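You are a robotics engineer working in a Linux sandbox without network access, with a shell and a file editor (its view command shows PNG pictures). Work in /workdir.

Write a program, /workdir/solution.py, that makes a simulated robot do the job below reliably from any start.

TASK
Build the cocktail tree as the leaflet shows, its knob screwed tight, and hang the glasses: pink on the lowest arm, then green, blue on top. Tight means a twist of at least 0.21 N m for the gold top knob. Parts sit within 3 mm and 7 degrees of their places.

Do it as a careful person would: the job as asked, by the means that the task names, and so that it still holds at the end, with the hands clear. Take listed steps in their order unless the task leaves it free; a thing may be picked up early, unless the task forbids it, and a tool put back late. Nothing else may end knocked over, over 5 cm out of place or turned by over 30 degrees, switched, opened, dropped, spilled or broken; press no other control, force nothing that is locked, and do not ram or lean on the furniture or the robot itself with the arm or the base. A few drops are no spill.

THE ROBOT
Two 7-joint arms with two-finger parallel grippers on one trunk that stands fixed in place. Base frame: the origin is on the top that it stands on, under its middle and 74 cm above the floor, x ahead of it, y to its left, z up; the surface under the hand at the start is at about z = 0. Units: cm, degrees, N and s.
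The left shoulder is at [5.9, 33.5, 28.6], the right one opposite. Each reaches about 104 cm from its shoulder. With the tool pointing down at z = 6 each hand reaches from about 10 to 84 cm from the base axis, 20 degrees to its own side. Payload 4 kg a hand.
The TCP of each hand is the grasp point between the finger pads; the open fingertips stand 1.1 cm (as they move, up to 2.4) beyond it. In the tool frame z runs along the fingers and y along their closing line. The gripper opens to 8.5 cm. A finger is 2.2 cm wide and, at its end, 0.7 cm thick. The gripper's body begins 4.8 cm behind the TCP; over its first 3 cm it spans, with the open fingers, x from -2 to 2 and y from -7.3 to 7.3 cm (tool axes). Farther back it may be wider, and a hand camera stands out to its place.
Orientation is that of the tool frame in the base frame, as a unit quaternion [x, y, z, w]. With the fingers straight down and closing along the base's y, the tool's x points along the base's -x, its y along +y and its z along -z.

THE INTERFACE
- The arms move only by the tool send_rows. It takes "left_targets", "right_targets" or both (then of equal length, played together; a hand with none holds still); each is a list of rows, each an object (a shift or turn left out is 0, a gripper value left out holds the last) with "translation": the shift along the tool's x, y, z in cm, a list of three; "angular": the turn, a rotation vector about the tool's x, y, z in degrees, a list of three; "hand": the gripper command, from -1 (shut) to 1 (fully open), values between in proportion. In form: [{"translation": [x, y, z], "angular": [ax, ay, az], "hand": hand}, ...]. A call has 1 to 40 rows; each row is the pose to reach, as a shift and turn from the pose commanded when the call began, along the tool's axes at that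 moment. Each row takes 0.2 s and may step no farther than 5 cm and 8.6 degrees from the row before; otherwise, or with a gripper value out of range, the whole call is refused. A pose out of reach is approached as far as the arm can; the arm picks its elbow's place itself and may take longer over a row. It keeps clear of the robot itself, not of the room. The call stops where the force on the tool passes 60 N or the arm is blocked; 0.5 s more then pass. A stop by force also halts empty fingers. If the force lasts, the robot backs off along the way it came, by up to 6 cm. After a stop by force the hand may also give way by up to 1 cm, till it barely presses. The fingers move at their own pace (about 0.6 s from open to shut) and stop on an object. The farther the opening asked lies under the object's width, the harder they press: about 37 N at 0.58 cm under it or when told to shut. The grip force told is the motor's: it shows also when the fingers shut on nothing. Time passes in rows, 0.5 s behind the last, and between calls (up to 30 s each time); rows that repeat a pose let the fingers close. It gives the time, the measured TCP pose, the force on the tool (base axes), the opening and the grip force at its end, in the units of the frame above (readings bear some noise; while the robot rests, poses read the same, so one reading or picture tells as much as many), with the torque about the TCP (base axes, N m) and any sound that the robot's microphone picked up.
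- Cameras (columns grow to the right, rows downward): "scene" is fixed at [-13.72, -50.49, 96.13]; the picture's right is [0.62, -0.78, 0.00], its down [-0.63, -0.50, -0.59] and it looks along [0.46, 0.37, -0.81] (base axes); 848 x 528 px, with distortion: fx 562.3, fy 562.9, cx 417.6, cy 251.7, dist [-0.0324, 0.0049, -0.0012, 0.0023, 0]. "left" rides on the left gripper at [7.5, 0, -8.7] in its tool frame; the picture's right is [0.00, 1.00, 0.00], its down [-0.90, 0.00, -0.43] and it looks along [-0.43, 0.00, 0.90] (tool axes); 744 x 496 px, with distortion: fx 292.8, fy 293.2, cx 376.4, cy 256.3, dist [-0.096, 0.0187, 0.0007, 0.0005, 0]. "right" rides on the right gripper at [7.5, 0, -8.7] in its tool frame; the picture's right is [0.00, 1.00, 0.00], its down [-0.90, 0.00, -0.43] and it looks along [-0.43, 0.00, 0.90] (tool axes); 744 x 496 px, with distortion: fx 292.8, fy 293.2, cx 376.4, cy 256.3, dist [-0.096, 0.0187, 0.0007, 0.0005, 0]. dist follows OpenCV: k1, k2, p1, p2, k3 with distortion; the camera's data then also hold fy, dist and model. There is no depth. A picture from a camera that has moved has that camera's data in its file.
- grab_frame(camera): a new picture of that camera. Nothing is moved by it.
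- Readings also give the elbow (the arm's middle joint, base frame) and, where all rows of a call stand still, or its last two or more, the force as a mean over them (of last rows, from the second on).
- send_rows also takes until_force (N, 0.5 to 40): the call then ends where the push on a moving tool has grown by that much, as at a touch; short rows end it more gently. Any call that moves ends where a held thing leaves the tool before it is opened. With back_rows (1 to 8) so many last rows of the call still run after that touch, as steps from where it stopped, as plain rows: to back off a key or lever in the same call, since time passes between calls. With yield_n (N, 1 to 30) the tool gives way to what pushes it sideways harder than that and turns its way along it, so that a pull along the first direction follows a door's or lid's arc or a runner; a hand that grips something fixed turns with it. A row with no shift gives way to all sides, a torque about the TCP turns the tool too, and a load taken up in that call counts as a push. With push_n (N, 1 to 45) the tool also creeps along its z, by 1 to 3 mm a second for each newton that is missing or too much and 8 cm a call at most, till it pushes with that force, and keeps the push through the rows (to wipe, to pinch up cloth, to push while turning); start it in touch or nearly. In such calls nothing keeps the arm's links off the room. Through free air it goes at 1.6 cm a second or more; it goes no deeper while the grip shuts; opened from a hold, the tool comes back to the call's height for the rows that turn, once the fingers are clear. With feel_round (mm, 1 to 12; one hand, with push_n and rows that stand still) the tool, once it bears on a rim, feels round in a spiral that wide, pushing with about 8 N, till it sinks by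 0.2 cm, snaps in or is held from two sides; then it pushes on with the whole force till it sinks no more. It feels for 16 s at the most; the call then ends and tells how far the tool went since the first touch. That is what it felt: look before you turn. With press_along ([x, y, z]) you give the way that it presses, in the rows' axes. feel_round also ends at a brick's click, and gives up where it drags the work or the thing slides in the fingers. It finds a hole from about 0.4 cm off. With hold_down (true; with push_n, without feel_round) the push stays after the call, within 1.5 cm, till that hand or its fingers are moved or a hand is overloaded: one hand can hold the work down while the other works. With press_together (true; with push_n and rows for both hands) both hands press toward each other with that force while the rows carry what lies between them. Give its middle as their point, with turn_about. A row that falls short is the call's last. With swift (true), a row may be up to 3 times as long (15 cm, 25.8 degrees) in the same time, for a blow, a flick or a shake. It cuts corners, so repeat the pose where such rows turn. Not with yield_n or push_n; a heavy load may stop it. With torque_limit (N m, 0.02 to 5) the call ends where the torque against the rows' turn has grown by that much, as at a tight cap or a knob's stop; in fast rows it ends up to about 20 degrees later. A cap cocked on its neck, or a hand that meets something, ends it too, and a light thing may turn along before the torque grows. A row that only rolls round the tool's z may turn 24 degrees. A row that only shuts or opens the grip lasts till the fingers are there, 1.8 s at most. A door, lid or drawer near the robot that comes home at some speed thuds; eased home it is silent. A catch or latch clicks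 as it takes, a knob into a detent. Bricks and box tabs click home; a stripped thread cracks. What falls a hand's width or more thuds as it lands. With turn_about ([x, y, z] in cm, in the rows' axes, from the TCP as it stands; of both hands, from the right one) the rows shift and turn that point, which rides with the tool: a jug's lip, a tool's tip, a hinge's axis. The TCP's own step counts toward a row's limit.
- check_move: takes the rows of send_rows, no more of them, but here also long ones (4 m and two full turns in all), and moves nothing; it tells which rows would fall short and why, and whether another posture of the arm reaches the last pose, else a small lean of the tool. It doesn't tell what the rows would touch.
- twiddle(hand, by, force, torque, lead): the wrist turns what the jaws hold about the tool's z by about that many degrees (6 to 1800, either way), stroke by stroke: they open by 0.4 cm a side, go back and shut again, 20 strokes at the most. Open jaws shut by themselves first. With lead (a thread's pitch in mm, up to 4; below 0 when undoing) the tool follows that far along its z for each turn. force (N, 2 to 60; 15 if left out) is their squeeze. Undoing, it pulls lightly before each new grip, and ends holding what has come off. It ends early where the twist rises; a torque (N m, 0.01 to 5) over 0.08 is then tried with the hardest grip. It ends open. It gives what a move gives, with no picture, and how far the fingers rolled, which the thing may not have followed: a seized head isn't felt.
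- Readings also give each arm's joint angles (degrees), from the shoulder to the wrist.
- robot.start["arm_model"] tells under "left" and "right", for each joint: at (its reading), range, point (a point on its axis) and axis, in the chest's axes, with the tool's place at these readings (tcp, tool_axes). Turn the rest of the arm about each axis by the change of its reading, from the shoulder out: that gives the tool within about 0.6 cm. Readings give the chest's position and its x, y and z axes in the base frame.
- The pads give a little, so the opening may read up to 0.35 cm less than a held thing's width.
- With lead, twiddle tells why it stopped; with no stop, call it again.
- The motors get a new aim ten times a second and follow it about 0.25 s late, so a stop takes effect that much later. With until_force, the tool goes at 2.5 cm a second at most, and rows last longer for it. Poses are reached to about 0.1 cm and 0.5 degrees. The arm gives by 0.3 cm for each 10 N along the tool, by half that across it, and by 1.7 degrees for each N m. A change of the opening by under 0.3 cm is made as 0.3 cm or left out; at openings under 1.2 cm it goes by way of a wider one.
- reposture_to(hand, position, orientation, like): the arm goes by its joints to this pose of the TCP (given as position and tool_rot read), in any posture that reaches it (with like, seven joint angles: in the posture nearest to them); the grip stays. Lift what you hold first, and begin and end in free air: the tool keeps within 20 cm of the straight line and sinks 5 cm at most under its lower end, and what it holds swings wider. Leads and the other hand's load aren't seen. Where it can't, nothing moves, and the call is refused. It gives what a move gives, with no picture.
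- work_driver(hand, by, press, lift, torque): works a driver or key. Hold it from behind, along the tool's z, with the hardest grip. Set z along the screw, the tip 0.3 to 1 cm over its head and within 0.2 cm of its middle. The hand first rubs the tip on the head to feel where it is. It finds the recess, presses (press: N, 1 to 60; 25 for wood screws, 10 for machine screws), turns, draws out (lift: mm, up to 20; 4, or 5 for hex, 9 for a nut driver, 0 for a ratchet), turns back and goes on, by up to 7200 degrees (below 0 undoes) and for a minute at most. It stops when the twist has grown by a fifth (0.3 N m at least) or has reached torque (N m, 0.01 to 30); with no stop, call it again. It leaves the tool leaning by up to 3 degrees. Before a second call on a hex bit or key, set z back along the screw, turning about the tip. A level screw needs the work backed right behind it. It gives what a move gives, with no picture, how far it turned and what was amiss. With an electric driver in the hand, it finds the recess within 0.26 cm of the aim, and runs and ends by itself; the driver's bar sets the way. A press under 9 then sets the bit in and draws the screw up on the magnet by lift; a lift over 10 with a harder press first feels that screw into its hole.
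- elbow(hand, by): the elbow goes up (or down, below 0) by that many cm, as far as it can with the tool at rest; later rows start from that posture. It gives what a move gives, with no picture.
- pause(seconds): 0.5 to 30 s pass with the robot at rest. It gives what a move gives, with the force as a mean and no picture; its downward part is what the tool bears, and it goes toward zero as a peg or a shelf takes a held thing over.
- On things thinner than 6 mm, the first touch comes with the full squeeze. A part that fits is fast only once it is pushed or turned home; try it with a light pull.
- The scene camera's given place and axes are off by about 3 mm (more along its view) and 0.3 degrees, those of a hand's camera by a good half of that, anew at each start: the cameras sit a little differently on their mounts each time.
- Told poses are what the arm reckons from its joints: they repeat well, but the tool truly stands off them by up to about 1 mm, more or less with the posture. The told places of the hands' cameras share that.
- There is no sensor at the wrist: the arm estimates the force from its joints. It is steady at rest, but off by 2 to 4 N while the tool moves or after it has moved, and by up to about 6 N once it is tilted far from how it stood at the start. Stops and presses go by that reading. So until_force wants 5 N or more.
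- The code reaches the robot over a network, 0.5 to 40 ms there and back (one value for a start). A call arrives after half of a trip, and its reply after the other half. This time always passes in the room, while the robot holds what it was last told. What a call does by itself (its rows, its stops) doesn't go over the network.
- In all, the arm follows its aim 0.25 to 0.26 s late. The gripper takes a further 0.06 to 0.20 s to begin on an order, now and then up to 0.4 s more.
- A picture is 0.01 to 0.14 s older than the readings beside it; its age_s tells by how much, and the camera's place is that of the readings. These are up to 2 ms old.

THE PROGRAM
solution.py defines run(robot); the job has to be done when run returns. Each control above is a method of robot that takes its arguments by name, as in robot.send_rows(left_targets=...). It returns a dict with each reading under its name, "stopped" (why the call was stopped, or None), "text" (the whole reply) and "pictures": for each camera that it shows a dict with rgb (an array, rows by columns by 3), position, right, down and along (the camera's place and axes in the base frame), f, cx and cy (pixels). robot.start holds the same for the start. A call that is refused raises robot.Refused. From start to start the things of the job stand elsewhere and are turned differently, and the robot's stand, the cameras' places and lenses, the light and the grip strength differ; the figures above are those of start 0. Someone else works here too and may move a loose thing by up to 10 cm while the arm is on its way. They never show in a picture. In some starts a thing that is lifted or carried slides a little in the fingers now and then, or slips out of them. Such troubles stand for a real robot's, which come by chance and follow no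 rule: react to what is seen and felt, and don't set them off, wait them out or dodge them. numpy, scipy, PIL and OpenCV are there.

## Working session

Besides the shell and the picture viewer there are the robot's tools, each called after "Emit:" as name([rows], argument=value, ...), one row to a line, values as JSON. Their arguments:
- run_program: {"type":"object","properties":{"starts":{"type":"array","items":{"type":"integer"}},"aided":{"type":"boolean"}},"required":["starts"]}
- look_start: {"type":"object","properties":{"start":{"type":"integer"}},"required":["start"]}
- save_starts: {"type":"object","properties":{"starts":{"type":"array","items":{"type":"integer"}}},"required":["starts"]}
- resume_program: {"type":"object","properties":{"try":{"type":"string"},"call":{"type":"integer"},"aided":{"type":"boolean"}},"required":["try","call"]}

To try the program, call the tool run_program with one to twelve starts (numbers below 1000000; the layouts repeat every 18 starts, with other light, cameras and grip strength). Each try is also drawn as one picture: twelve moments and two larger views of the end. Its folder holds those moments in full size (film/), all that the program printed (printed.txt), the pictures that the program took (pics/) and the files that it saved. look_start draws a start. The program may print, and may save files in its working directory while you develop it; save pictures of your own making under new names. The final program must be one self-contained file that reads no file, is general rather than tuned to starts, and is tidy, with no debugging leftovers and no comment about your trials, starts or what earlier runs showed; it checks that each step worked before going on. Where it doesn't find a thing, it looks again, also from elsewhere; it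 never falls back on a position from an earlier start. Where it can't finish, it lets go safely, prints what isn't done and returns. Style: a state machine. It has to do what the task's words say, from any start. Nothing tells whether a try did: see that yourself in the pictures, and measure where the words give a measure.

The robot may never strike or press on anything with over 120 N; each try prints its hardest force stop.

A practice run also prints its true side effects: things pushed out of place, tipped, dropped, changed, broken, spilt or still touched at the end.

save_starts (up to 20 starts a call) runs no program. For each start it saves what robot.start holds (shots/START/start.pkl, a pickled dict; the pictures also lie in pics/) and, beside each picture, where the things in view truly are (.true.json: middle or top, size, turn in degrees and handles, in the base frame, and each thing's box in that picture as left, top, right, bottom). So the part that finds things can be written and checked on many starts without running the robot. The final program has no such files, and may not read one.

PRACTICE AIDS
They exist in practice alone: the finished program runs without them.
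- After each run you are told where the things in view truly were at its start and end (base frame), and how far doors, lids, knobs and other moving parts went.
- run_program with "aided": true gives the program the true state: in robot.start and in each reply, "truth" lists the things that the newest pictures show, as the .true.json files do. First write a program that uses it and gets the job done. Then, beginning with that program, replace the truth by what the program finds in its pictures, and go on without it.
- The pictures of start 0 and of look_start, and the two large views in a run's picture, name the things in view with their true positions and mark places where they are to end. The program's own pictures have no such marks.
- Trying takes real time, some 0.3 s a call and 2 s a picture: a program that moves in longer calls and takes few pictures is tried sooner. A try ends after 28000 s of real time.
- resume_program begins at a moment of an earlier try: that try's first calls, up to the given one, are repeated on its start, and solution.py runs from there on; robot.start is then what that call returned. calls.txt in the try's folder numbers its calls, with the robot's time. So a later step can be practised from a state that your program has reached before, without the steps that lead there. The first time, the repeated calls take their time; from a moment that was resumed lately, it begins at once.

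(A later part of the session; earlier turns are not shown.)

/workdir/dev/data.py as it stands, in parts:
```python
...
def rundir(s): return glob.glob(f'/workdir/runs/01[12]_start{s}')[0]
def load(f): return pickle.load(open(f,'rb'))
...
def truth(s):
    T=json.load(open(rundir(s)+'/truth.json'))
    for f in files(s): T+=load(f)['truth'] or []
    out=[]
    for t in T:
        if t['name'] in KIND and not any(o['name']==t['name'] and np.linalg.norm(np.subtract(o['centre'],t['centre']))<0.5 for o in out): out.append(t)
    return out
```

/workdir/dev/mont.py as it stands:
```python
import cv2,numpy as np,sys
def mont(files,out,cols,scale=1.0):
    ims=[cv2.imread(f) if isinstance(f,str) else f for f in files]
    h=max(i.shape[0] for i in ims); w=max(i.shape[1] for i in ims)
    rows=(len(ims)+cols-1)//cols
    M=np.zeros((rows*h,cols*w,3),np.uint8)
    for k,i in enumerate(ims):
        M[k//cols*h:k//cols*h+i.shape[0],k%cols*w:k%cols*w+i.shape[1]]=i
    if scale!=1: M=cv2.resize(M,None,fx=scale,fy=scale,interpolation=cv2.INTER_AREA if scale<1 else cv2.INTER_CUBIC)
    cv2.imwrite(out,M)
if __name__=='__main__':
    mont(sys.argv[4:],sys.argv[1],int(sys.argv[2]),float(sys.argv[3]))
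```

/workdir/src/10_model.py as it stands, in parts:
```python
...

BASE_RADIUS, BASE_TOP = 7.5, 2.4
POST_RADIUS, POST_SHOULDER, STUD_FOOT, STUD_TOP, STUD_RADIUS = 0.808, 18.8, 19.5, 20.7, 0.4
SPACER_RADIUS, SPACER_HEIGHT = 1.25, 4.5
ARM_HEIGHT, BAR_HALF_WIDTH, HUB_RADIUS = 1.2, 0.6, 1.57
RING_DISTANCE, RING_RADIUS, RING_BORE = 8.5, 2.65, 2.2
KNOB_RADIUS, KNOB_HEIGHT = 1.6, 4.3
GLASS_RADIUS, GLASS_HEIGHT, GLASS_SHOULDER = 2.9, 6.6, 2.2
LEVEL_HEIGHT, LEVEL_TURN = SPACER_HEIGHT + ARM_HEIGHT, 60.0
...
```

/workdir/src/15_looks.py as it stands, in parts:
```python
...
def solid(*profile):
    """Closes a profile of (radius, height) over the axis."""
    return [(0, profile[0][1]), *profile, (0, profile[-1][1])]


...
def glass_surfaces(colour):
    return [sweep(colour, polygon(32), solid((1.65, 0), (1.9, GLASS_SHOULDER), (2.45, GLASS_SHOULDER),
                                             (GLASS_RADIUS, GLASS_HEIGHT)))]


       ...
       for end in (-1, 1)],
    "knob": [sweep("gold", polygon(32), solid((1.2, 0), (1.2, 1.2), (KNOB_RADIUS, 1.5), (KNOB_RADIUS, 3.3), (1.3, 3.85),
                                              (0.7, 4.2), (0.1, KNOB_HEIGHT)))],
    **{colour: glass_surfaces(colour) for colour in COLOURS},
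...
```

```bash
cd /workdir && cat src/30_motion.py src/35_bench.py
```

```text
# ---------------------------------------------------------------- moving

class Trouble(Exception):
    """A step did not work out."""


class Body:
    """The robot's two arms: readings, the pose last commanded, and the basic moves."""

    def __init__(self, robot):
        self.robot, self.reading = robot, robot.start
        self.kinematics = {hand: Kinematics(robot.start, hand) for hand in HANDS}
        self.commanded = {hand: self.tool(hand) for hand in HANDS}

    def tool(self, hand):
        turn = Rotation.from_quat(self.reading[hand + "_tool_rot"]).as_matrix()
        return make_pose(self.reading[hand + "_position"], turn)

    def joints(self, hand):
        return np.array(self.reading[hand + "_joint angles"], float)

    def opening(self, hand):
        return float(np.clip(self.reading[hand + "_finger_gap"], 0, FULL_OPENING))

    def balls(self, hand):
        """Balls that cover an arm and its hand as they stand."""
        links = self.kinematics[hand].link_balls(self.joints(hand))[0][0]
        return np.vstack([links, place_balls(self.tool(hand), hand_balls(self.opening(hand)))])

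    def columns(self):
        """The arms' fixed columns and shoulders, as solids."""
        solids = []
        for x, y, z in (k.shoulder for k in self.kinematics.values()):
            solids += [(x, y, x, y, 4.9, 0, z, 1.0), (x, y, x, y, 6.8, z - 11, z + 6.5, 1.0)]
        return solids

    def call(self, control, hand, target, arguments):
        """Runs a control that should leave the hand at target; returns why it stopped early, if it did."""
        try:
            self.reading = getattr(self.robot, control)(**arguments)
        except self.robot.Refused as refusal:
            raise Trouble(f"{control} was refused: {refusal}") from refusal
        stopped = self.reading["stopped"]
        there = target is not None and np.linalg.norm(target[:3, 3] - self.tool(hand)[:3, 3]) < 0.5
        self.commanded[hand] = target if there and not stopped else self.tool(hand)
        return stopped

    def line(self, hand, target, pace=2.5, **options):
        """Moves the tool in a straight line, pace cm a row; returns why it stopped early, if it did."""
        step = np.linalg.inv(self.commanded[hand]) @ target
        shift, turn = step[:3, 3], turn_of(step)
        count = int(np.ceil(max(min(np.linalg.norm(shift) / pace, 40), np.linalg.norm(turn) / 6, 1)))
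        rows = [{"translation": (shift * k / count).tolist(), "angular": (turn * k / count).tolist()}
                for k in range(1, count + 1)]
        stopped = self.call("send_rows", hand, target, {hand + "_targets": rows, **options})
        if not stopped and np.linalg.norm(target[:3, 3] - self.tool(hand)[:3, 3]) > 1.0:
            return "the move fell short"
        return stopped

    def settle(self, hand, target):
        """Takes out what the last move has left between the tool and its target."""
        for _ in range(2):
            miss = np.linalg.inv(self.tool(hand)) @ target
            if np.linalg.norm(miss[:3, 3]) < 0.06 and np.linalg.norm(turn_of(miss)) < 0.4:
                return
            self.line(hand, self.commanded[hand] @ miss)

    def fingers(self, hand, opening):
        row = {"hand": float(np.clip(2 * opening / FULL_OPENING - 1, -1, 1))}
        return self.call("send_rows", hand, self.commanded[hand], {hand + "_targets": [row] * 3})

    def reposture(self, hand, joints, target=None):
        """Goes by the joints to a posture; returns why it stopped early, if it did."""
        if target is None:
            target = self.kinematics[hand].forward(joints)[0][0]
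        return self.call("reposture_to", hand, target, {
            "hand": hand, "position": target[:3, 3].tolist(), "like": np.asarray(joints).tolist(),
            "orientation": Rotation.from_matrix(target[:3, :3]).as_quat().tolist()})


# ---------------------------------------------------------------- what is where, and how to get at it

PARKED = {"left": np.array([-20, 3, 0, 20, 0, 85, 0]), "right": np.array([0, 0, 0, 20, 0, 85, 0])}


def other(hand):
    return HANDS[1 - HANDS.index(hand)]


def grip_on(shape, side, tilt):
    """The tool's pose in a part's frame when it holds the part from that side, with that tilt."""
    at_point = upright((0, 0, 0), side) @ tool_pose(shape.grip_point, 0, tilt)
    return at_point @ make_pose((0, 0, shape.pad_depth - fingertip(shape.width)))


def above_ground(tool, shape, ground=0.0):
    """The tool pose, raised if need be so that the fingertips stay off what the part lies on."""
    corners = carry(tool, [(x, 0, fingertip(shape.width)) for x in (-1.1, 1.1)])
    return shifted(tool, UP * max(0.0, ground + 0.25 - corners[:, 2].min()))


@dataclass
class Pick:
    thing: Thing
    approach: Approach
    to_tree: bool       # whether this grip also serves to put the part in its place


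class Bench:
    """The room, the tree so far and the loose parts."""

    def __init__(self, body):
        self.body = body
        self.room = None
        self.base = None
        self.first_yaw = 0.0    # of the lowest arm, from the base's own yaw
        self.fitted = []        # Things, posed in the base's frame
        self.loose = []

    def tree(self, fitted=None):
        fitted = self.fitted if fitted is None else fitted
        return [self.base] + [Thing(part.kind, self.base.pose @ part.pose) for part in fitted]

    def sequence(self):
        """The leaflet's steps: each part with its place in the base's frame."""
        steps = []
        for level in range(3):
            height = BASE_TOP + level * LEVEL_HEIGHT
            steps.append(Thing("spacer", upright((0, 0, height))))
            steps.append(Thing("arm", upright((0, 0, height + SPACER_HEIGHT), self.first_yaw + level * LEVEL_TURN)))
        steps.append(Thing("knob", upright((0, 0, STUD_FOOT))))
        for colour, arm in zip(COLOURS, steps[1:6:2]):
            steps += [Thing(colour, arm.pose @ upright((end * RING_DISTANCE, 0, ARM_HEIGHT - GLASS_SHOULDER)))
                      for end in (1, -1)]
        return steps

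    def parked_joints(self, hand):
        return PARKED[hand] * self.body.kinematics[hand].signs

    def obstacles(self, hand, without=None, bearing=lambda thing: False, fitted=None, other_parked=True):
        tree = self.tree(fitted) if self.base else []
        supports = [s for thing in tree if bearing(thing) for s in thing.solids(0.15)]
        solids = [s for thing in tree if not bearing(thing) for s in thing.solids(0.3)]
        solids += [s for thing in self.loose if thing is not without for s in thing.solids(0.6)]
        if other_parked:
            links, tools = self.body.kinematics[other(hand)].link_balls(self.parked_joints(other(hand)))
            arm = np.vstack([links[0], place_balls(tools[0], [(0, 0, -3, 8.5), (2, 0, -13, 9)])])
        else:
            arm = self.body.balls(other(hand))
        return Obstacles(self.room, supports, solids + MAST_SOLIDS + self.body.columns(), np.vstack([MAST_BALLS, arm]))

    def planner(self, hand, obstacles, kind=None, hold=None):
        """A planner for the bare hand, or for one that has a part at the pose hold in its frame."""
        kinematics = self.body.kinematics[hand]
        if kind is None:
            return Planner(hand, kinematics, obstacles, [self.body.opening(hand)])
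        shape = SHAPES[kind]
        return Planner(hand, kinematics, obstacles, [shape.width, shape.opening], place_balls(hold, shape.balls))

    def ways_to_place(self, hand, hold, step, fitted=None):
        """Approaches that bring a held part to its place on the tree."""
        place = self.base.pose @ step.pose
        if step.kind in COLOURS:
            rises = [(2.5, 6, 9), (2.5, 8, 15)]
            def bearing(thing):
                return thing.kind == "arm" and abs(thing.pose[2, 3] - place[2, 3]) < 2
        else:
            rises = [STUD_TOP - place[2, 3] + np.array([0.5, 2, 4.5])]
            def bearing(thing):
                return True
        yaws = range(0, 360, 180 if step.kind == "arm" else 15)
        goals = [place @ upright((0, 0, 0), yaw) @ np.linalg.inv(hold) for yaw in yaws for _ in rises]
        offsets = [np.outer(rise, UP) for _ in yaws for rise in rises]
        planner = self.planner(hand, self.obstacles(hand, bearing=bearing, fitted=fitted), step.kind, hold)
        return planner.approaches(goals, offsets, np.zeros(len(goals)), self.body.joints(hand))

    def ways_to_set_down(self, hand, kind, hold):
        """Approaches that stand a held part on a free spot of the table, where it is easy to take."""
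        shape, obstacles = SHAPES[kind], self.obstacles(hand)
        spots = np.array([(x, y, 0) for x in np.arange(16, self.room.back - 12, 3) for y in np.arange(-27, 28, 3.0)])
        spots = spots + (0, self.base.pose[1, 3] * 0.6, 0)
        probes = np.hstack([spots + 4 * UP, np.zeros((len(spots), 1))])[:, None]
        space = obstacles.slack(probes)[:, 1:].min(1) - shape.radius
        reach = np.max([np.abs(np.linalg.norm((spots - k.shoulder)[:, :2], axis=1) - 46)
                        for k in self.body.kinematics.values()], 0)
        costs = np.clip(reach - 15, 0, None) / 4 + np.clip(11 - space, 0, None) / 1.5
        best = np.argsort(costs)[:5]
        yaws = range(0, 360, 30)
        goals = [upright(spots[k], yaw) @ np.linalg.inv(hold) for k in best for yaw in yaws]
        offsets = [np.outer((2.5, 6, 11), UP)] * len(goals)
        return self.planner(hand, obstacles, kind, hold).approaches(
            goals, offsets, np.repeat(costs[best], len(yaws)), self.body.joints(hand))

    def ways_to_take(self, hand, thing, tilt):
        """Approaches that take a loose part: from straight above, or in from the side under an overhang."""
        shape = SHAPES[thing.kind]
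        rest = [thing.pose]
        if thing.kind == "spacer" and lean_of(thing.pose) > 30:
            rest.append(thing.pose @ make_pose((0, 0, shape.height), (180, 0, 0)))
        goals, offsets, costs = [], [], []
        for pose in rest:
            for side in range(0, 360, 180 if thing.kind == "arm" else 15):
                tool = pose @ grip_on(shape, side, tilt)
                if abs(tool[2, 1]) > 0.1 or tool[2, 2] > -0.3:
                    continue
                out = unit(tool[:3, 0] * (1, 1, 0))
                goals += [above_ground(tool, shape)] * 3
                offsets += [np.outer((3.5, 7, 11), UP), np.outer((3.5, 9, 19), UP),
                            [1.5 * UP, 3.5 * UP + 7 * out, 12 * UP + 9 * out]]
                costs += [0, 0.7, 1.5]
        if not goals:
            return []
        hold = np.linalg.inv(grip_on(shape, 0, tilt))
        planner = self.planner(hand, self.obstacles(hand, without=thing), thing.kind, hold)
        return planner.approaches(goals, offsets, costs, self.body.joints(hand))

    def placing_costs(self, step, fitted=None):
        """For each hand and tilt of the grip, what it costs to put a part in this place."""
        shape, costs = SHAPES[step.kind], {}
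        for hand in HANDS:
            for rank, tilt in enumerate(shape.tilts):
                hold = np.linalg.inv(above_ground(grip_on(shape, 0, tilt), shape))
                ways = [] if step.kind == "knob" and tilt else self.ways_to_place(hand, hold, step, fitted)
                costs[hand, tilt] = 0.5 * rank + (ways[0].cost if ways else np.inf)
        return costs

    def picks(self, step):
        """The ways to take a part for this step, best first; else those that only get it out of its corner."""
        placing = self.placing_costs(step)
        for to_tree in (True, False):
            ranked = []
            for (hand, tilt), cost in placing.items():
                if np.isfinite(cost) != to_tree:
                    continue
                for thing in (t for t in self.loose if t.kind == step.kind):
                    ranked += [(way.cost + (cost if to_tree else 0), Pick(thing, way, to_tree))
                               for way in self.ways_to_take(hand, thing, tilt)[:3]]
            if ranked:
                return [pick for _, pick in sorted(ranked, key=lambda entry: entry[0])]
        return []

    def choose_first_yaw(self):
        """Turns the design by sixths of a turn so that its arms and glasses have most room."""
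        def strain(yaw):
            self.first_yaw = yaw
            steps = self.sequence()
            return sum(min(40, *self.placing_costs(step, steps[:k]).values())
                       for k, step in enumerate(steps) if step.kind not in ("spacer", "knob"))
        self.first_yaw = min((0.0, 60.0, 120.0), key=strain)
```

```bash
cd /workdir && cat src/40_view.py src/45_eyes.py dev/lib.py dev/data.py
```

```text
# ---------------------------------------------------------------- pictures

HUES = {"gold": 74.0, "pink": -22.0, "green": 143.0, "blue": -119.0}    # in the plane log(R / G), log(G / B)


def tinted(balls, tint=NO_TINT):
    balls = np.asarray(balls, float).reshape(-1, 4)
    return np.hstack([balls, np.full((len(balls), 1), tint)])


class View:
    """One picture, its camera, and for each tint how much each pixel looks like it."""

    def __init__(self, picture, shift=(0, 0, 0), blockers=tinted([])):
        """blockers are the tinted balls that covered the robot when the picture was taken."""
        self.rgb, self.blockers = np.ascontiguousarray(picture["rgb"]), blockers
        self.origin = np.array(picture["position"]) + shift
        self.axes = unit([picture["right"], picture["down"], picture["along"]])
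        self.focus = np.array([picture["f"], picture.get("fy", picture["f"])])
        self.centre = np.array([picture["cx"], picture["cy"]])
        self.lens = np.array(picture.get("dist", np.zeros(5)), float)
        self.size = np.array(self.rgb.shape[1::-1])

        some = self.rgb[::6, ::6].reshape(-1, 3) + 1.0
        some = some[some[:, 1] > 0.55 * np.percentile(some[:, 1], 75)]
        neutral = np.median(some[:, 1]) * np.median(some / some[:, 1:2], 0)
        relative = cv2.GaussianBlur(self.rgb.astype(np.float32), (0, 0), 0.6) / neutral.astype(np.float32)
        red, green, blue = np.moveaxis(np.log(relative + 0.1), -1, 0)
        self.brightness = relative.mean(-1)
        looks = {}
        for tint, hue in HUES.items():
            cos, sin, _ = heading(hue).astype(np.float32)
            along, across = (red - green) * cos + (green - blue) * sin, (red - green) * sin - (green - blue) * cos
            looks[tint] = (along - 1.2 * np.abs(across) - 0.06) / 0.26
        colourful = np.clip(np.maximum.reduce(list(looks.values())), 0, 1)
        surround = cv2.medianBlur(np.clip(100 * self.brightness[::4, ::4], 0, 255).astype(np.uint8), 21)
        surround = cv2.resize(surround, tuple(self.size)).astype(np.float32) / 100
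        glare = np.clip((self.brightness / np.maximum(surround, 0.7) - 1.2) / 0.25, 0, 1)
        looks["black"] = np.clip((0.9 - self.brightness / np.clip(surround, 0.75, 1.3)) / 0.6, 0, 1) * (1 - colourful)
        looks["gold"] = np.maximum(looks["gold"], glare)
        self.looks = [(255 * np.clip(looks[tint], 0, 1)).astype(np.uint8) for tint in TINTS]

    def project(self, points):
        """Pixel places of points; those behind the camera land far outside the picture."""
        local = (points - self.origin) @ self.axes.T
        ahead = local[..., 2] > 0.5
        x, y = (np.where(ahead, local[..., k] / np.maximum(local[..., 2], 0.5), 99) for k in (0, 1))
        k1, k2, p1, p2, k3 = self.lens
        square = np.minimum(x * x + y * y, 4)
        gain = 1 + square * (k1 + square * (k2 + square * k3)) + 2 * np.clip(p1 * y + p2 * x, -0.05, 0.05)
        return np.stack([x * gain + p2 * square, y * gain + p1 * square], -1) * self.focus + self.centre

    def shows(self, pixels, border=3):
        return ((pixels >= border) & (pixels <= self.size - 1 - border)).all(-1)

    def index(self, pixels):
        columns, rows = np.moveaxis(np.clip(np.round(pixels), 0, self.size - 1).astype(int), -1, 0)
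        return rows, columns

    def sample(self, image, pixels):
        """An image's values at a grid of pixel places."""
        places = np.clip(pixels, -1, self.size).astype(np.float32)
        return cv2.remap(image, places, None, cv2.INTER_LINEAR, borderMode=cv2.BORDER_REPLICATE).astype(np.float32)

    def clear(self, points, others, tints=None):
        """Which points no ball hides, nor, if their tints are given, backs with the same tint."""
        balls = np.vstack([self.blockers, others])
        centres, rays = balls[:, :3] - self.origin, unit(points - self.origin)
        ranges = np.linalg.norm(centres, axis=1)
        widths = np.arcsin(np.minimum(balls[:, 3] / ranges, 1)) + 2 / self.focus[0]
        middle = unit(rays.sum(0))
        spread = np.arccos(np.clip(rays @ middle, -1, 1).min(initial=1))
        near = (ranges > balls[:, 3] + 0.5) & (np.arccos(np.clip(centres @ middle / ranges, -1, 1)) < spread + widths)
        met = rays @ unit(centres[near]).T > np.cos(widths[near])
        matters = (ranges - 0.5 * balls[:, 3])[near] < np.linalg.norm(points - self.origin, axis=1)[:, None]
        if tints is not None:
            matters |= balls[near, 4] == tints[:, None]
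        return ~(met & matters).any(1)

    def across(self, pixels, normals, tints, offsets):
        """How much like its own tint the picture looks along each normal, from 0 to 1."""
        places = pixels[:, None] + offsets[:, None] * normals[:, None]
        values = np.zeros(places.shape[:2], np.float32)
        for tint in np.unique(tints):
            values[tints == tint] = self.sample(self.looks[tint], places[tints == tint]) / 255
        return values

    def edges(self, pixels, normals, tints, reach):
        """For points of an outline: how far outward the picture's edge lies, in pixels, and how plain it is."""
        offsets = np.arange(-reach - 2, reach + 2.01, 0.5)
        values = self.across(pixels, normals, tints, offsets)
        drop = np.maximum(values[:, :-8] + values[:, 2:-6] - values[:, 6:-2] - values[:, 8:], 0) / 2
        offsets = offsets[4:-4]
        nearness = np.exp(-(offsets / reach) ** 2)
        if reach > FINE_REACH:
            best = (drop * nearness).argmax(1)
            return offsets[best], drop[np.arange(len(best)), best]
        sides = [self.sample(self.rgb, pixels[:, None] + (offsets + half)[:, None] * normals[:, None]) for half in (-0.5, 0.5)]
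        weights = (np.linalg.norm(sides[1] - sides[0], axis=-1) ** 2 * np.minimum(drop, 0.4)) ** 1.5 * nearness
        return weights @ offsets / (weights.sum(1) + 1e-6), drop.max(1)


FINE_REACH = 3.0


def visible_outline(mesh, pose, view, others):
    """The part of a mesh's outline that nothing hides: points (own frame), pixels, normals and tints."""
    points, normals, tints = mesh.outline(view, pose)
    seen = view.clear(carry(pose, points), others, tints)
    return points[seen], view.project(carry(pose, points[seen])), normals[seen], tints[seen]


def fit(mesh, pose, views, spread, others=tinted([]), search=1.0, axes=np.eye(3)):
    """The pose that lays a mesh's outline on the edges in the views.

    spread tells how far the given pose may be off along and about the axes, search how far to look for edges.
    """
    pivot = make_pose(carry(pose, [mesh.pivot])[0], axes)
    spread, state = np.array(spread, float), np.zeros(6)

    def posed(state):
        return pivot @ make_pose(state[:3] * spread[:3], state[3:] * spread[3:]) @ np.linalg.inv(pivot) @ pose

    for share in (1, 0.6, 0.3, 0, 0, 0):
        now, parts = posed(state), []
        nudged = np.array([posed(state + step) for step in 0.01 * np.eye(6)])
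        for view in views:
            points, pixels, normals, tints = visible_outline(mesh, now, view, others)
            if len(points) < 8:
                continue
            scale = view.focus[0] / np.median(np.linalg.norm(carry(now, points) - view.origin, axis=1))
            reach = np.clip(np.round(share * search * scale), FINE_REACH + (share > 0.5), 30)
            offsets, plain = view.edges(pixels, normals, tints, reach)
            rates = ((view.project(carry(nudged, points)) - pixels) * normals).sum(-1).T / 0.01
            noise = 0.25 if reach == FINE_REACH else 0.12 * reach
            parts.append((rates / noise, offsets / noise, np.clip(2.5 * plain - 0.25, 0, 1) * min(1, 60 / len(points))))
        if not parts:
            break
        rates, offsets, trust = (np.concatenate(part) for part in zip(*parts))
        step = np.zeros(6)
        for softness in (16, 8, 4, 2, 2):
            weighted = rates.T * trust / (1 + ((offsets - rates @ step) / softness) ** 2) ** 2
            step = np.linalg.solve(weighted @ rates + np.eye(6), weighted @ offsets - state)
        state = state + step
    return posed(state)


def agreement(mesh, pose, view, others=tinted([])):
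    """The share of a mesh's visible outline that the picture bears out, and that outline's length in cm."""
    points, pixels, normals, tints = visible_outline(mesh, pose, view, others)
    if len(points) < 8:
        return 0.0, 0.0
    scale = view.focus[0] / np.median(np.linalg.norm(carry(pose, points) - view.origin, axis=1))
    values = view.across(pixels, normals, tints, np.array([-1, -0.5, 0.5, 1]) * (2.2 + 0.12 * scale))
    drop = values[:, :2].max(1) - values[:, 2:].min(1)
    return np.clip((drop - 0.1) / 0.3, 0, 1).mean(), len(points) * OUTLINE_STEP / scale


def balls_in(solids):
    """Balls that fill upright rounded slabs."""
    return [(x, y, z, 1.08 * radius) for x0, y0, x1, y1, radius, bottom, top, _ in solids
            for x, y in np.linspace((x0, y0), (x1, y1), int(np.hypot(x1 - x0, y1 - y0) / radius * 1.5) + 1)
            for z in np.linspace(bottom, top, int((top - bottom) / radius * 1.5) + 3)[1:-1]]


class Eyes:
    """Takes pictures. Each hand's camera is set right by where it sees its own finger pads."""
    PAD_BACKS = [(0, side * y, z, radius) for side in (-1, 1) for y, z, radius in ((6, -3, 1.7), (5.7, -0.9, 1.25))]

    def __init__(self, body):
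        self.body, self.mount = body, {hand: np.zeros(3) for hand in HANDS}

    def calibrate(self, hand, picture):
        tool = self.body.tool(hand)
        seen = fit(Mesh(pad_surfaces(FULL_OPENING)), tool, [View(picture)], (0.3, 0.3, 0.3, 0, 0, 0),
                   tinted(place_balls(tool, self.PAD_BACKS), BLACK), search=0.6)
        self.mount[hand] = -(np.linalg.inv(tool) @ seen)[:3, 3]

    def view(self, camera, picture):
        body = self.body
        blockers = [tinted(balls_in(body.columns())), tinted(MAST_BALLS + balls_in(MAST_SOLIDS), BLACK)]
        for hand in HANDS:
            blockers.append(tinted(body.kinematics[hand].link_balls(body.joints(hand))[0][0]))
            blockers.append(tinted(place_balls(body.tool(hand), hand_balls(body.opening(hand)) + (0, 0, 0, 0.2)), BLACK))
        shift = body.tool(camera)[:3, :3] @ self.mount[camera] if camera in HANDS else np.zeros(3)
        return View(picture, shift, np.vstack(blockers))

    def look(self, camera):
        return self.view(camera, self.body.robot.grab_frame(camera=camera)["pictures"][camera])


from data import *
exec(''.join(open(f).read() for f in sorted(glob.glob('/workdir/src/[1-6]*.py'))))
def tpose(t):
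    k=KIND[t['name']]; return k,upright((*t['centre'][:2],t['foot_top_z'][0]),t['yaw'])
def toolof(d,h=None):
    h=h or d['cam']; r=d['reading']; return make_pose(r[h+'_position'],Rotation.from_quat(r[h+'_tool_rot']).as_matrix())
def overlay(view,items,box=None,scale=3,gamma=0.7,pad=14):
    P=[]
    for mesh,pose in items:
        p,n,t=mesh.outline(view,pose); P.append((view.project(carry(pose,p)),n))
    if box is None:
        A=np.vstack([p for p,_ in P]); lo=np.maximum(A.min(0)-pad,0).astype(int); hi=np.minimum(A.max(0)+pad,view.size).astype(int)
    else: lo,hi=np.array(box[:2]),np.array(box[2:])
    if scale>20: scale=scale/max(hi-lo)
    im=cv2.resize((255*(view.rgb[lo[1]:hi[1],lo[0]:hi[0],::-1]/255.)**gamma).astype(np.uint8),None,fx=scale,fy=scale,interpolation=cv2.INTER_CUBIC)
    for p,n in P:
        for q in (p-lo+0.5)*scale-0.5: cv2.circle(im,tuple(np.round(q*8).astype(int).tolist()),6,(255,255,0),-1,cv2.LINE_AA,3)
    return im
class Fake: pass
class Rig:
    def __init__(s,st):
        r=Fake(); r.start=st; s.body=Body(r); s.eyes=Eyes(s.body); s.st=st
        for h in HANDS: s.eyes.calibrate(h,st['pictures'][h])
    def view(s,d):
        s.body.reading=d['reading']; return s.eyes.view(d['cam'],d['pic'])
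    def start_views(s):
        s.body.reading=s.st; return [s.eyes.view(c,s.st['pictures'][c]) for c in ('left','right','scene')]
import glob,pickle,json,sys,os,time
import numpy as np,cv2
sys.path.insert(0,'/workdir/dev')
from mont import mont
KIND={'tree base':'base','short black spacer':'spacer','gold tree arm':'arm','gold top knob':'knob','pink tasting glass':'pink','green tasting glass':'green','blue tasting glass':'blue','leaflet':'leaflet'}
np.set_printoptions(precision=2,suppress=True,linewidth=180)
def rundir(s): return glob.glob(f'/workdir/runs/01[12]_start{s}')[0]
def load(f): return pickle.load(open(f,'rb'))
def files(s,pat='*'): return sorted(glob.glob(f'{rundir(s)}/v*_{pat}.pkl'))
def truth(s):
    T=json.load(open(rundir(s)+'/truth.json'))
    for f in files(s): T+=load(f)['truth'] or []
    out=[]
    for t in T:
        if t['name'] in KIND and not any(o['name']==t['name'] and np.linalg.norm(np.subtract(o['centre'],t['centre']))<0.5 for o in out): out.append(t)
    return out
```

```bash
cd /workdir && cat dev/exp1.py dev/run3.py dev/plantest.py dev/truth.py dev/t2.py dev/t3.py dev/mont.py dev/show.py; ls runs runs/011_start18 runs/005_start0 | head -120; du -sh runs; df -h . | tail -1
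```

```text
import pickle
np.set_printoptions(precision=2,suppress=True,linewidth=200)
KIND={'tree base':'base','short black spacer':'spacer','gold tree arm':'arm','gold top knob':'knob','pink tasting glass':'pink','green tasting glass':'green','blue tasting glass':'blue','leaflet':'leaflet'}
class X:
    def __init__(s,robot):
        s.robot=robot; s.body=Body(robot); s.b=Bench(s.body); s.rnd=np.random.default_rng(0); s.n=0
        T=robot.start['truth']; b=s.b
        for t in T:
            k=KIND[t['name']]; p=upright((*t['centre'][:2],t['foot_top_z'][0]),t['yaw'])
            if k=='base': b.base=Thing(k,p)
            elif k=='leaflet':
                x,y=t['centre'][:2]; back=64 if x<55 else 70
                if y>-20: b.room=Room(back,y+31,[upright((x-9.65,y,0)),upright((back-20.5,y+33-141,0))])
            elif p[2,3]<1: b.loose.append(Thing(k,p))
    def snap(s,c,name):
        r=s.robot.grab_frame(camera=c); s.n+=1
        pickle.dump(dict(pic=r['pictures'][c],truth=r.get('truth'),reading={k:v for k,v in s.body.reading.items() if k not in('pictures','truth')},cam=c),open(f'v{s.n:03d}_{name}.pkl','wb'))
        return r.get('truth')
    def say(s,h,m):
        r=s.body.reading; print(f"{r['time_s']:.0f}",m,h,r[h+'_position'],'F',r[h+'_force'],'T',r[h+'_wrist_torque'],'gap',r[h+'_finger_gap'],r[h+'_finger_force'],r['stopped'],[l for l in r['text'].split('\n') if 'sound' in l or 'hear' in l])
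    def travel(s,pl,q,target=None):
        h=pl.hand; path=pl.transit(s.body.joints(h),q,s.rnd)
        for k,w in enumerate(path):
            try: st=s.body.reposture(h,w,target if k==len(path)-1 else None)
            except Trouble as e:
                q=s.body.joints(h); print('REFUSED',e,'from',q,'to',w); tr=pl.kinematics.forward(np.linspace(q,w,7))[0]; print(tr[:,:3,3],[round(lean_of(t)) for t in tr]); print('other',s.body.joints(other(h)))
                def go(a,b,d):
                    try: s.body.reposture(h,b); print('  ok',d,b,s.body.joints(h))
                    except Trouble as e:
                        print('  ref',d,b)
                        if d>3: raise
                        m=(a+b)/2; go(a,m,d+1); go(m,b,d+1)
                go(q,(q+w)/2,1); go((q+w)/2,w,1); st=None
            e=np.abs(s.body.joints(h)-w).max()
            if st or e>16: print('  repo',st,round(e,1))
    def park(s,h):
        if np.abs(s.body.joints(h)-s.b.parked_joints(h)).max()>5:
            s.travel(s.b.planner(h,s.b.obstacles(h,other_parked=False)),s.b.parked_joints(h))
    def near(s,T,kind,p):
        c=[t for t in T if KIND.get(t['name'])==kind]
        return min(c,key=lambda t:np.linalg.norm(np.array(t['centre'])-p)) if c else None
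    def step(s,st,k):
        b,body=s.b,s.body; sh=SHAPES[st.kind]
        for _ in range(3):
            p=b.picks(st)[0]; a=p.approach; h=a.hand
            s.park(other(h)); body.fingers(h,sh.opening)
            s.travel(b.planner(h,b.obstacles(h)),a.joints,a.waypoints[0])
            T=s.snap(h,f'{k}_{st.kind}_hover'); t=s.near(T,st.kind,p.thing.pose[:3,3])
            if np.linalg.norm(np.array(t['centre'][:2])-p.thing.pose[:2,3])<0.5: break
            print('MOVED',t,p.thing.pose[:3,3]); p.thing.pose=upright((*t['centre'][:2],0),t['yaw'])
        body.line(h,a.waypoints[2]); s.snap(h,f'{k}_{st.kind}_low')
        body.line(h,a.waypoints[3],until_force=8); body.settle(h,a.waypoints[3]); body.fingers(h,0); s.say(h,'grip '+st.kind)
        hold=np.linalg.inv(body.tool(h))@p.thing.pose; hold[1,3]=0
        b.loose.remove(p.thing)
        for w in a.waypoints[2::-2]: body.line(h,w)
        s.say(h,'lifted')
        W=b.ways_to_place(h,hold,st)[0]
        s.travel(b.planner(h,b.obstacles(h),st.kind,hold),W.joints,W.waypoints[0])
        T=s.snap(h,f'{k}_{st.kind}_held'); P=body.tool(h)@hold; t=s.near(T,st.kind,P[:3,3]); print('  held exp',carry(P,[(0,0,sh.height/2)])[0],round(yaw_of(P),1),'true',t['centre'],t['yaw'],t['tilt'],'base',s.near(T,'base',P[:3,3]))
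        body.line(h,W.waypoints[2]); body.settle(h,W.waypoints[2]); s.snap(h,f'{k}_{st.kind}_entry')
        body.line(h,W.waypoints[3],until_force=8); s.say(h,'down'); print('  left to go',body.tool(h)[:3,3]-W.waypoints[3][:3,3])
        if st.kind=='knob': return h,W
        body.fingers(h,sh.opening); s.say(h,'released'); body.line(h,W.waypoints[0]); b.fitted.append(st)
        T=s.snap(h,f'{k}_{st.kind}_done'); P=b.base.pose@st.pose; t=s.near(T,st.kind,carry(P,[(0,0,sh.height/2)])[0]); print('  placed',t and (t['centre'],t['yaw'],t['tilt'],t['foot_top_z']),'want',P[:3,3],round(yaw_of(P))); t=s.near(T,'base',P[:3,3])
        if t: print('  base',t['centre'],t['yaw'],t['tilt']); b.base.pose=upright((*t['centre'][:2],0),t['yaw'])
def resumed(robot,n,gone,s=0,yaw=120):
    st=pickle.load(open(f'/workdir/shots/{s}/start.pkl','rb'))
    now=robot.pause(seconds=0.5)
    import json
    robot.start=dict(now); robot.start['arm_model']=st['arm_model']; robot.start['truth']=json.load(open(f'/workdir/shots/{s}/pics/000_scene.true.json'))['things']
    x=X(robot); x.b.first_yaw=yaw; x.b.fitted=x.b.sequence()[:n]
    x.b.loose=[t for t in x.b.loose if not any(np.linalg.norm(t.pose[:2,3]-g)<1 for g in gone)]
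    return x

def run(robot):
    import json,time
    seen={}
    def add(T):
        for t in T or []: seen[t['name'],tuple(t['centre'])]=t
    add(robot.start['truth'])
    body=Body(robot); n=[0]
    def snap(c,name):
        r=robot.grab_frame(camera=c); n[0]+=1; add(r.get('truth'))
        pickle.dump(dict(pic=r['pictures'][c],truth=r.get('truth'),reading={k:v for k,v in body.reading.items() if k not in('pictures','truth')},cam=c),open(f'v{n[0]:03d}_{name}_{c}.pkl','wb'))
    pickle.dump(dict(robot.start),open('start.pkl','wb'))
    def both(targets):
        rows={}
        for h,t in targets.items():
            st=np.linalg.inv(body.tool(h))@t
            rows[h+'_targets']=[dict(translation=(st[:3,3]*k/10).tolist(),angular=(turn_of(st)*k/10).tolist()) for k in range(1,11)]
        body.reading=robot.send_rows(**rows); body.commanded={h:body.tool(h) for h in HANDS}

    both({h:shifted(body.tool(h),(0,0,46-body.tool(h)[2,3])) for h in HANDS})
    for c in ('left','right','scene'): snap(c,'A')
    both({h:shifted(body.tool(h),(min(0,27-body.tool(h)[0,3]),0,0)) for h in HANDS})
    for c in ('left','right','scene'): snap(c,'B')
    robot.start=dict(body.reading,arm_model=robot.start['arm_model'],truth=list(seen.values()))
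    json.dump(list(seen.values()),open('truth.json','w'))
    x=X(robot); x.body=x.b.body=body; b=x.b
    for h in HANDS: x.park(h)
    snap('scene','P')
    ways=[]
    for h in HANDS:
        goals=[tool_pose(b.base.pose[:3,3]+(0,0,POST_SHOULDER+8),side,0)@make_pose((-7.5,0,8.7)) for side in range(0,360,30)]
        ways+=b.planner(h,b.obstacles(h)).approaches(goals,[np.outer((3,6,12),UP)]*12,np.zeros(12),body.joints(h))[:1]
    a=min(ways,key=lambda w:w.cost); h=a.hand
    x.travel(b.planner(h,b.obstacles(h)),a.joints,a.waypoints[0]); snap(h,'posthigh')
    body.line(h,a.waypoints[3]); snap(h,'post'); body.line(h,a.waypoints[0])
    for kind,tilt in (('spacer',-45),('arm',-20),('knob',0),('pink',-30),('green',-30),('blue',-30)):
        ways=[w for t in b.loose if t.kind==kind for w in b.ways_to_take(h,t,tilt)[:1]]
        if not ways: continue
        a=min(ways,key=lambda w:w.cost); body.fingers(h,SHAPES[kind].opening)
        x.travel(b.planner(h,b.obstacles(h)),a.joints,a.waypoints[0]); snap(h,kind+'_hover')
    print('done',body.reading['time_s'])
import sys,time,pickle,glob
sys.path.insert(0,'/workdir/dev')
from truth import *
exec(''.join(open(f).read() for f in sorted(glob.glob('/workdir/src/[123]*.py'))))
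np.set_printoptions(precision=1,suppress=True,linewidth=160)
class Fake: pass
for s in map(int,sys.argv[1:]):
    r=Fake(); r.start=dict(pickle.load(open(f'/workdir/shots/{s}/start.pkl','rb')))
    body=Body(r); b=Bench(body); L=layout(s)
    lf=[t for t in L if t[0]=='leaflet']; lf.sort(key=lambda t:-t[2])
    x,y=lf[0][1:3]
    if s==1: x,y=53.5,80
    back=64 if x<55 else 70
    b.room=Room(back,y+31,[upright((x-9.65,y,0)),upright((back-20.5,y+33-141,0))])
    for k,x,y,a in L:
        if k=='base': b.base=Thing(k,upright((x,y,0),a))
        elif k!='leaflet': b.loose.append(Thing(k,upright((x,y,0),a)))
    t=time.time(); b.choose_first_yaw(); out=[f'{s}: yaw {b.first_yaw} {time.time()-t:.0f}s']
    rnd=np.random.default_rng(0); t=time.time(); q={h:b.parked_joints(h) for h in HANDS}
    for st in b.sequence():
        if not any(t_.kind==st.kind for t_ in b.loose): out.append(st.kind+':none'); b.fitted.append(st); continue
        P=b.picks(st)
        if not P: out.append(st.kind+':FAIL'); b.fitted.append(st); continue
        p=P[0]; a=p.approach; h=a.hand; sh=SHAPES[st.kind]
        if np.abs(q[other(h)]-b.parked_joints(other(h))).max()>1:
            if Planner(other(h),body.kinematics[other(h)],b.obstacles(other(h)),[8.5]).transit(q[other(h)],b.parked_joints(other(h)),rnd) is None: out.append('NOPARK')
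            q[other(h)]=b.parked_joints(other(h))
        tr=Planner(h,body.kinematics[h],b.obstacles(h),[sh.opening]).transit(q[h],a.joints,rnd)
        hold=np.linalg.inv(a.waypoints[-1])@p.thing.pose
        b.loose.remove(p.thing); body.reading[h+'_joint angles']=a.joints
        W=b.ways_to_place(h,hold,st) if p.to_tree else b.ways_to_set_down(h,st.kind,hold)
        tr2=b.planner(h,b.obstacles(h),st.kind,hold).transit(a.joints,W[0].joints,rnd) if W else None
        if W: q[h]=W[0].joints; body.reading[h+'_joint angles']=q[h]
        out.append(f"{st.kind[:2]}{'' if p.to_tree else '-RELAY'} {h[0]} t{180-lean_of(a.waypoints[-1]):.0f} c{a.cost:.0f}/{W[0].cost if W else 99:.0f} n{len(tr) if tr else 'X'}{len(tr2) if tr2 else 'X'}")
        b.fitted.append(st)
    print(' | '.join(out),f'{time.time()-t:.0f}s',flush=True)
import json,pickle,numpy as np
KIND={'tree base':'base','short black spacer':'spacer','gold tree arm':'arm','gold top knob':'knob','pink tasting glass':'pink','green tasting glass':'green','blue tasting glass':'blue','leaflet':'leaflet'}
def layout(s):
    T={}
    import glob
    for d in glob.glob('/workdir/shots/*'):
      if int(d.split('/')[-1])%18==s%18:
        for c in ['scene','left','right']:
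            for t in json.load(open(f'{d}/pics/000_{c}.true.json'))['things']:
                T[(t['name'],tuple(t['centre']))]=t
    return [(KIND[t['name']],t['centre'][0],t['centre'][1],t['yaw']) for t in T.values()]
from lib import *
pads=Mesh(pad_surfaces(FULL_OPENING)); D=[]; ims=[]
for s in range(18,36):
    st=load(rundir(s)+'/start.pkl')
    for h in HANDS:
        ds=[dict(pic=st['pictures'][h],reading=st,cam=h)]+[load(f) for f in files(s,'[AB]_'+h)]
        out=[]
        for d in ds:
            v=View(d['pic']); T=toolof(d)
            P=fit(pads,T,[v],(0.3,0.3,0.3,0,0,0),pad_blockers(T) if 0 else tinted(place_balls(T,[(0,y,-3,1.7) for y in (-6,6)]+[(0,y,-0.9,1.25) for y in (-5.7,5.7)]),BLACK),search=0.6)
            out.append((np.linalg.inv(T)@P)[:3,3])
        D.append(out)
        if len(ims)<4 and s%3==0: ims.append(overlay(v,[(pads,P)],box=(170,270,580,420),scale=2.2))
D=np.array(D); print('mean',D.mean((0,1)).round(3),'sd between',D.mean(1).std(0).round(3),'sd within',D.std(1).mean(0).round(3),'max within',D.std(1).max(0).round(3))
mont(ims,'/workdir/pics/m1.png',2)
from lib import *
R={}; ims={}
for s in range(18,36):
    rig=Rig(load(rundir(s)+'/start.pkl')); T=[tpose(t) for t in truth(s) if t['name']!='leaflet']
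    for f in files(s,'*hover*')+files(s,'post*'):
        d=load(f); v=rig.view(d); name=os.path.basename(f).split('_')[1]; kind='base' if 'post' in name else name; tool=toolof(d)
        k,P=min([t for t in T if t[0]==kind],key=lambda t:np.linalg.norm(t[1][:2,3]-tool[:2,3]))
        yaw=3 if kind in('arm','base') else 0
        P0=P@upright((0.4,-0.3,0),yaw)
        A=fit(MESHES[k],P0,[v],(2,2,0,0,0,10*yaw)); B=fit(MESHES[k],A,[v],(2,2,2,0,0,10*yaw),search=0.2)
        ray=unit(P[:3,3]-v.origin); h=unit(tool[:3,0]*(1,1,0)); l=np.cross(UP,h)
        e=A[:3,3]-P[:3,3]; e2=B[:3,3]-P[:3,3]
        R.setdefault(name,[]).append([e@h,e@l,wrap(yaw_of(A)-yaw_of(P)),e2@h,e2@l,e2[2],100*(e2@ray)/np.linalg.norm(P[:3,3]-v.origin),*agreement(MESHES[k],A,v)])
        if len(ims.setdefault(name,[]))<2 and s%4==0: ims[name].append(overlay(v,[(MESHES[k],A)],scale=420))
for n,r in R.items():
    r=np.array(r); print(n,len(r),'mean',r.mean(0),'sd',r.std(0))
mont(sum([ims[n] for n in ('spacer','arm','knob','pink','blue','post')],[]),'/workdir/pics/m1.png',4)
import cv2,numpy as np,sys
def mont(files,out,cols,scale=1.0):
    ims=[cv2.imread(f) if isinstance(f,str) else f for f in files]
    h=max(i.shape[0] for i in ims); w=max(i.shape[1] for i in ims)
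    rows=(len(ims)+cols-1)//cols
    M=np.zeros((rows*h,cols*w,3),np.uint8)
    for k,i in enumerate(ims):
        M[k//cols*h:k//cols*h+i.shape[0],k%cols*w:k%cols*w+i.shape[1]]=i
    if scale!=1: M=cv2.resize(M,None,fx=scale,fy=scale,interpolation=cv2.INTER_AREA if scale<1 else cv2.INTER_CUBIC)
    cv2.imwrite(out,M)
if __name__=='__main__':
    mont(sys.argv[4:],sys.argv[1],int(sys.argv[2]),float(sys.argv[3]))
import sys,pickle,cv2,glob,os
sys.path.insert(0,'/workdir/dev')
from mont import mont
out,cols,scale=sys.argv[1],int(sys.argv[2]),float(sys.argv[3])
ims=[]
for f in sys.argv[4:]:
    im=pickle.load(open(f,'rb'))['pic']['rgb'][:,:,::-1].copy()
    cv2.putText(im,os.path.basename(f)[:-4],(5,20),0,0.7,(0,0,255),2); ims.append(im)
mont(ims,out,cols,scale)
runs:
002_start0
003_start0
004_start0
005_start0
006_start0
007_start0
008_start0
009_start0
010_start0
011_start18
011_start19
011_start20
011_start21
011_start22
011_start23
012_start24
012_start25
012_start26
012_start27
012_start28
012_start29
012_start30
012_start31
012_start32
012_start33
012_start34
012_start35

runs/005_start0:
calls.txt
film
film.png
pics
printed.txt
solution.py
v001_0_spacer_hover.pkl
v002_0_spacer_low.pkl
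v003_0_spacer_held.pkl
v004_0_spacer_entry.pkl
v005_0_spacer_done.pkl
v006_1_arm_hover.pkl
v007_1_arm_low.pkl
v008_1_arm_held.pkl
v009_1_arm_entry.pkl
v010_1_arm_done.pkl
v011_2_spacer_hover.pkl
v012_2_spacer_low.pkl
v013_2_spacer_held.pkl
v014_2_spacer_entry.pkl
v015_2_spacer_done.pkl
v016_3_arm_hover.pkl
v017_3_arm_low.pkl
v018_3_arm_held.pkl
v019_3_arm_entry.pkl
v020_3_arm_done.pkl
v021_4_spacer_hover.pkl

runs/011_start18:
calls.txt
film
film.png
pics
printed.txt
solution.py
start.pkl
truth.json
v001_A_left.pkl
v002_A_right.pkl
v003_A_scene.pkl
v004_B_left.pkl
v005_B_right.pkl
v006_B_scene.pkl
v007_P_scene.pkl
v008_posthigh_right.pkl
v009_post_right.pkl
v010_spacer_hover_right.pkl
v011_arm_hover_right.pkl
v012_knob_hover_right.pkl
v013_pink_hover_right.pkl
v014_green_hover_right.pkl
v015_blue_hover_right.pkl
777M	runs
/dev/vda        252G  2.3G   79G   3% /
```

```bash
cd /workdir && python3 - <<'E'
import sys; sys.path.insert(0,'dev')
from data import *
T=json.load(open(rundir(18)+'/truth.json'))
for t in T[:30]: print(t)
st=load(rundir(18)+'/start.pkl'); print(st.keys()); print(st['pictures']['left'].keys()); print(st['text'][:1500])
E
ls start0/pics runs/011_start18/ | head -50
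```

```text
{'name': 'tree base', 'centre': [42.7, 1.8, 10.3], 'size': [15.0, 15.0, 20.7], 'yaw': -1.0, 'tilt': 0, 'foot_top_z': [0.0, 20.7]}
{'name': 'short black spacer', 'centre': [35.6, -16.9, 2.3], 'size': [2.5, 2.5, 4.5], 'yaw': -168.0, 'tilt': 0, 'foot_top_z': [0.0, 4.5]}
{'name': 'gold tree arm', 'centre': [9.5, 20.8, 0.6], 'size': [22.4, 5.3, 1.2], 'yaw': 14.0, 'tilt': 0, 'foot_top_z': [0.0, 1.2]}
{'name': 'pink tasting glass', 'centre': [59.3, -19.0, 3.3], 'size': [5.8, 5.8, 6.6], 'yaw': -126.0, 'tilt': 0, 'foot_top_z': [0.0, 6.6]}
{'name': 'pink tasting glass', 'centre': [34.6, -26.3, 3.3], 'size': [5.8, 5.8, 6.6], 'yaw': 53.0, 'tilt': 0, 'foot_top_z': [0.0, 6.6]}
{'name': 'gold tree arm', 'centre': [30.5, 28.7, 0.6], 'size': [22.4, 5.3, 1.2], 'yaw': -106.0, 'tilt': 0, 'foot_top_z': [0.0, 1.2]}
{'name': 'green tasting glass', 'centre': [28.9, -49.3, 3.3], 'size': [5.8, 5.8, 6.6], 'yaw': -100.0, 'tilt': 0, 'foot_top_z': [0.0, 6.6]}
{'name': 'green tasting glass', 'centre': [47.4, -44.5, 3.3], 'size': [5.8, 5.8, 6.6], 'yaw': -173.0, 'tilt': 0, 'foot_top_z': [0.0, 6.6]}
{'name': 'short black spacer', 'centre': [29.6, -10.6, 2.3], 'size': [2.5, 2.5, 4.5], 'yaw': -100.0, 'tilt': 0, 'foot_top_z': [0.0, 4.5]}
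{'name': 'gold tree arm', 'centre': [41.3, 33.6, 0.6], 'size': [22.4, 5.3, 1.2], 'yaw': -85.0, 'tilt': 0, 'foot_top_z': [0.0, 1.2]}
{'name': 'blue tasting glass', 'centre': [24.9, -19.1, 3.3], 'size': [5.8, 5.8, 6.6], 'yaw': -158.0, 'tilt': 0, 'foot_top_z': [0.0, 6.6]}
{'name': 'blue tasting glass', 'centre': [17.8, 3.6, 3.3], 'size': [5.8, 5.8, 6.6], 'yaw': -120.0, 'tilt': 0, 'foot_top_z': [0.0, 6.6]}
{'name': 'gold top knob', 'centre': [31.9, -36.4, 2.2], 'size': [3.2, 3.2, 4.3], 'yaw': 70.0, 'tilt': 0, 'foot_top_z': [0.0, 4.3]}
{'name': 'leaflet', 'centre': [57.8, 36.9, 13.3], 'size': [42.0, 19.3, 26.5], 'yaw': -91.0, 'tilt': 0, 'foot_top_z': [0.0, 26.5]}
{'name': 'short black spacer', 'centre': [13.0, -38.5, 2.3], 'size': [2.5, 2.5, 4.5], 'yaw': 26.0, 'tilt': 0, 'foot_top_z': [0.0, 4.5]}
dict_keys(['stopped', 'text', 'time_s', 'left_position', 'left_tool_rot', 'left_force', 'left_wrist_torque', 'left_finger_gap', 'left_finger_force', 'left_joint angles', 'left_elbow', 'right_position', 'right_tool_rot', 'right_force', 'right_wrist_torque', 'right_finger_gap', 'right_finger_force', 'right_joint angles', 'right_elbow', 'chest position', 'chest axes', 'truth', 'pictures', 'arm_model'])
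dict_keys(['position', 'right', 'down', 'along', 'f', 'cx', 'cy', 'fy', 'dist', 'model', 'age_s', 'rgb'])
time_s: 0.0
left_position: [43.16, 15.86, 31.02]
left_tool_rot: [0.0, 1.0, 0.0, 0.0]
left_force: [0.0, 0.0, 0.0]
left_wrist_torque: [0.0, 0.0, 0.0]
left_finger_gap: 8.5
left_finger_force: 0.1
left_joint angles: [-1.2, 17.6, -35.0, 88.4, 10.2, 77.2, 145.2]
left_elbow: [18.3, 33.9, 68.79]
right_position: [52.81, -25.16, 27.24]
right_tool_rot: [0.0, 1.0, 0.0, 0.0]
right_force: [0.0, 0.0, 0.0]
right_wrist_torque: [0.0, 0.0, 0.0]
right_finger_gap: 8.5
right_finger_force: 0.1
right_joint angles: [-21.6, 33.7, -53.5, 80.6, 27.0, 79.1, 147.7]
right_elbow: [27.02, -42.18, 63.89]
chest position: [-0.02, 0.01, 28.59]
chest axes: [[1.0, 0.0, 0.0], [0.0, 1.0, 0.0], [0.0, 0.0, 1.0]]
runs/011_start18/:
calls.txt
film
film.png
pics
printed.txt
solution.py
start.pkl
truth.json
v001_A_left.pkl
v002_A_right.pkl
v003_A_scene.pkl
v004_B_left.pkl
v005_B_right.pkl
v006_B_scene.pkl
v007_P_scene.pkl
v008_posthigh_right.pkl
v009_post_right.pkl
v010_spacer_hover_right.pkl
v011_arm_hover_right.pkl
v012_knob_hover_right.pkl
v013_pink_hover_right.pkl
v014_green_hover_right.pkl
v015_blue_hover_right.pkl

start0/pics:
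000_left.json
000_left.png
000_right.json
000_right.png
000_scene.json
000_scene.png
```

```bash
cd /workdir && python3 - <<'E'
import re
p='src/10_model.py'; s=open(p).read()
s=s.replace("0.808, 18.8, 19.5","0.808, 18.9, 19.5").replace("BASE_RADIUS, BASE_TOP = 7.5, 2.4","BASE_RADIUS, BASE_TOP = 7.47, 2.4")
s=s.replace("SPACER_RADIUS, SPACER_HEIGHT = 1.25, 4.5","SPACER_RADIUS, SPACER_HEIGHT = 1.23, 4.5")
s=s.replace("= 1.2, 0.6, 1.57","= 1.2, 0.58, 1.55").replace("8.5, 2.65, 2.2","8.5, 2.67, 2.2").replace("2.9, 6.6, 2.2","2.9, 6.6, 2.8").replace("KNOB_RADIUS, KNOB_HEIGHT = 1.6, 4.3","KNOB_RADIUS, KNOB_HEIGHT = 1.58, 4.3")
open(p,'w').write(s)
p='src/15_looks.py'; s=open(p).read()
s=s.replace("solid((1.65, 0), (1.9, GLASS_SHOULDER), (2.45, GLASS_SHOULDER),","solid((1.63, 0), (1.95, GLASS_SHOULDER - 0.1), (2.5, GLASS_SHOULDER),")
s=s.replace("solid((1.2, 0), (1.2, 1.2), (KNOB_RADIUS, 1.5), (KNOB_RADIUS, 3.3), (1.3, 3.85),\n                                              (0.7, 4.2), (0.1, KNOB_HEIGHT))","solid((1.2, 0), (1.2, 1.1), (1.08, 1.3), (KNOB_RADIUS, 2.0), (KNOB_RADIUS, 3.3),\n                                              (1.3, 3.85), (0.7, 4.2), (0.1, KNOB_HEIGHT))")
open(p,'w').write(s)
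E
python3 dev/show.py pics/m1.png 3 0.75 runs/011_start18/v00[1-6]*.pkl && echo ok
```

```text
ok
```

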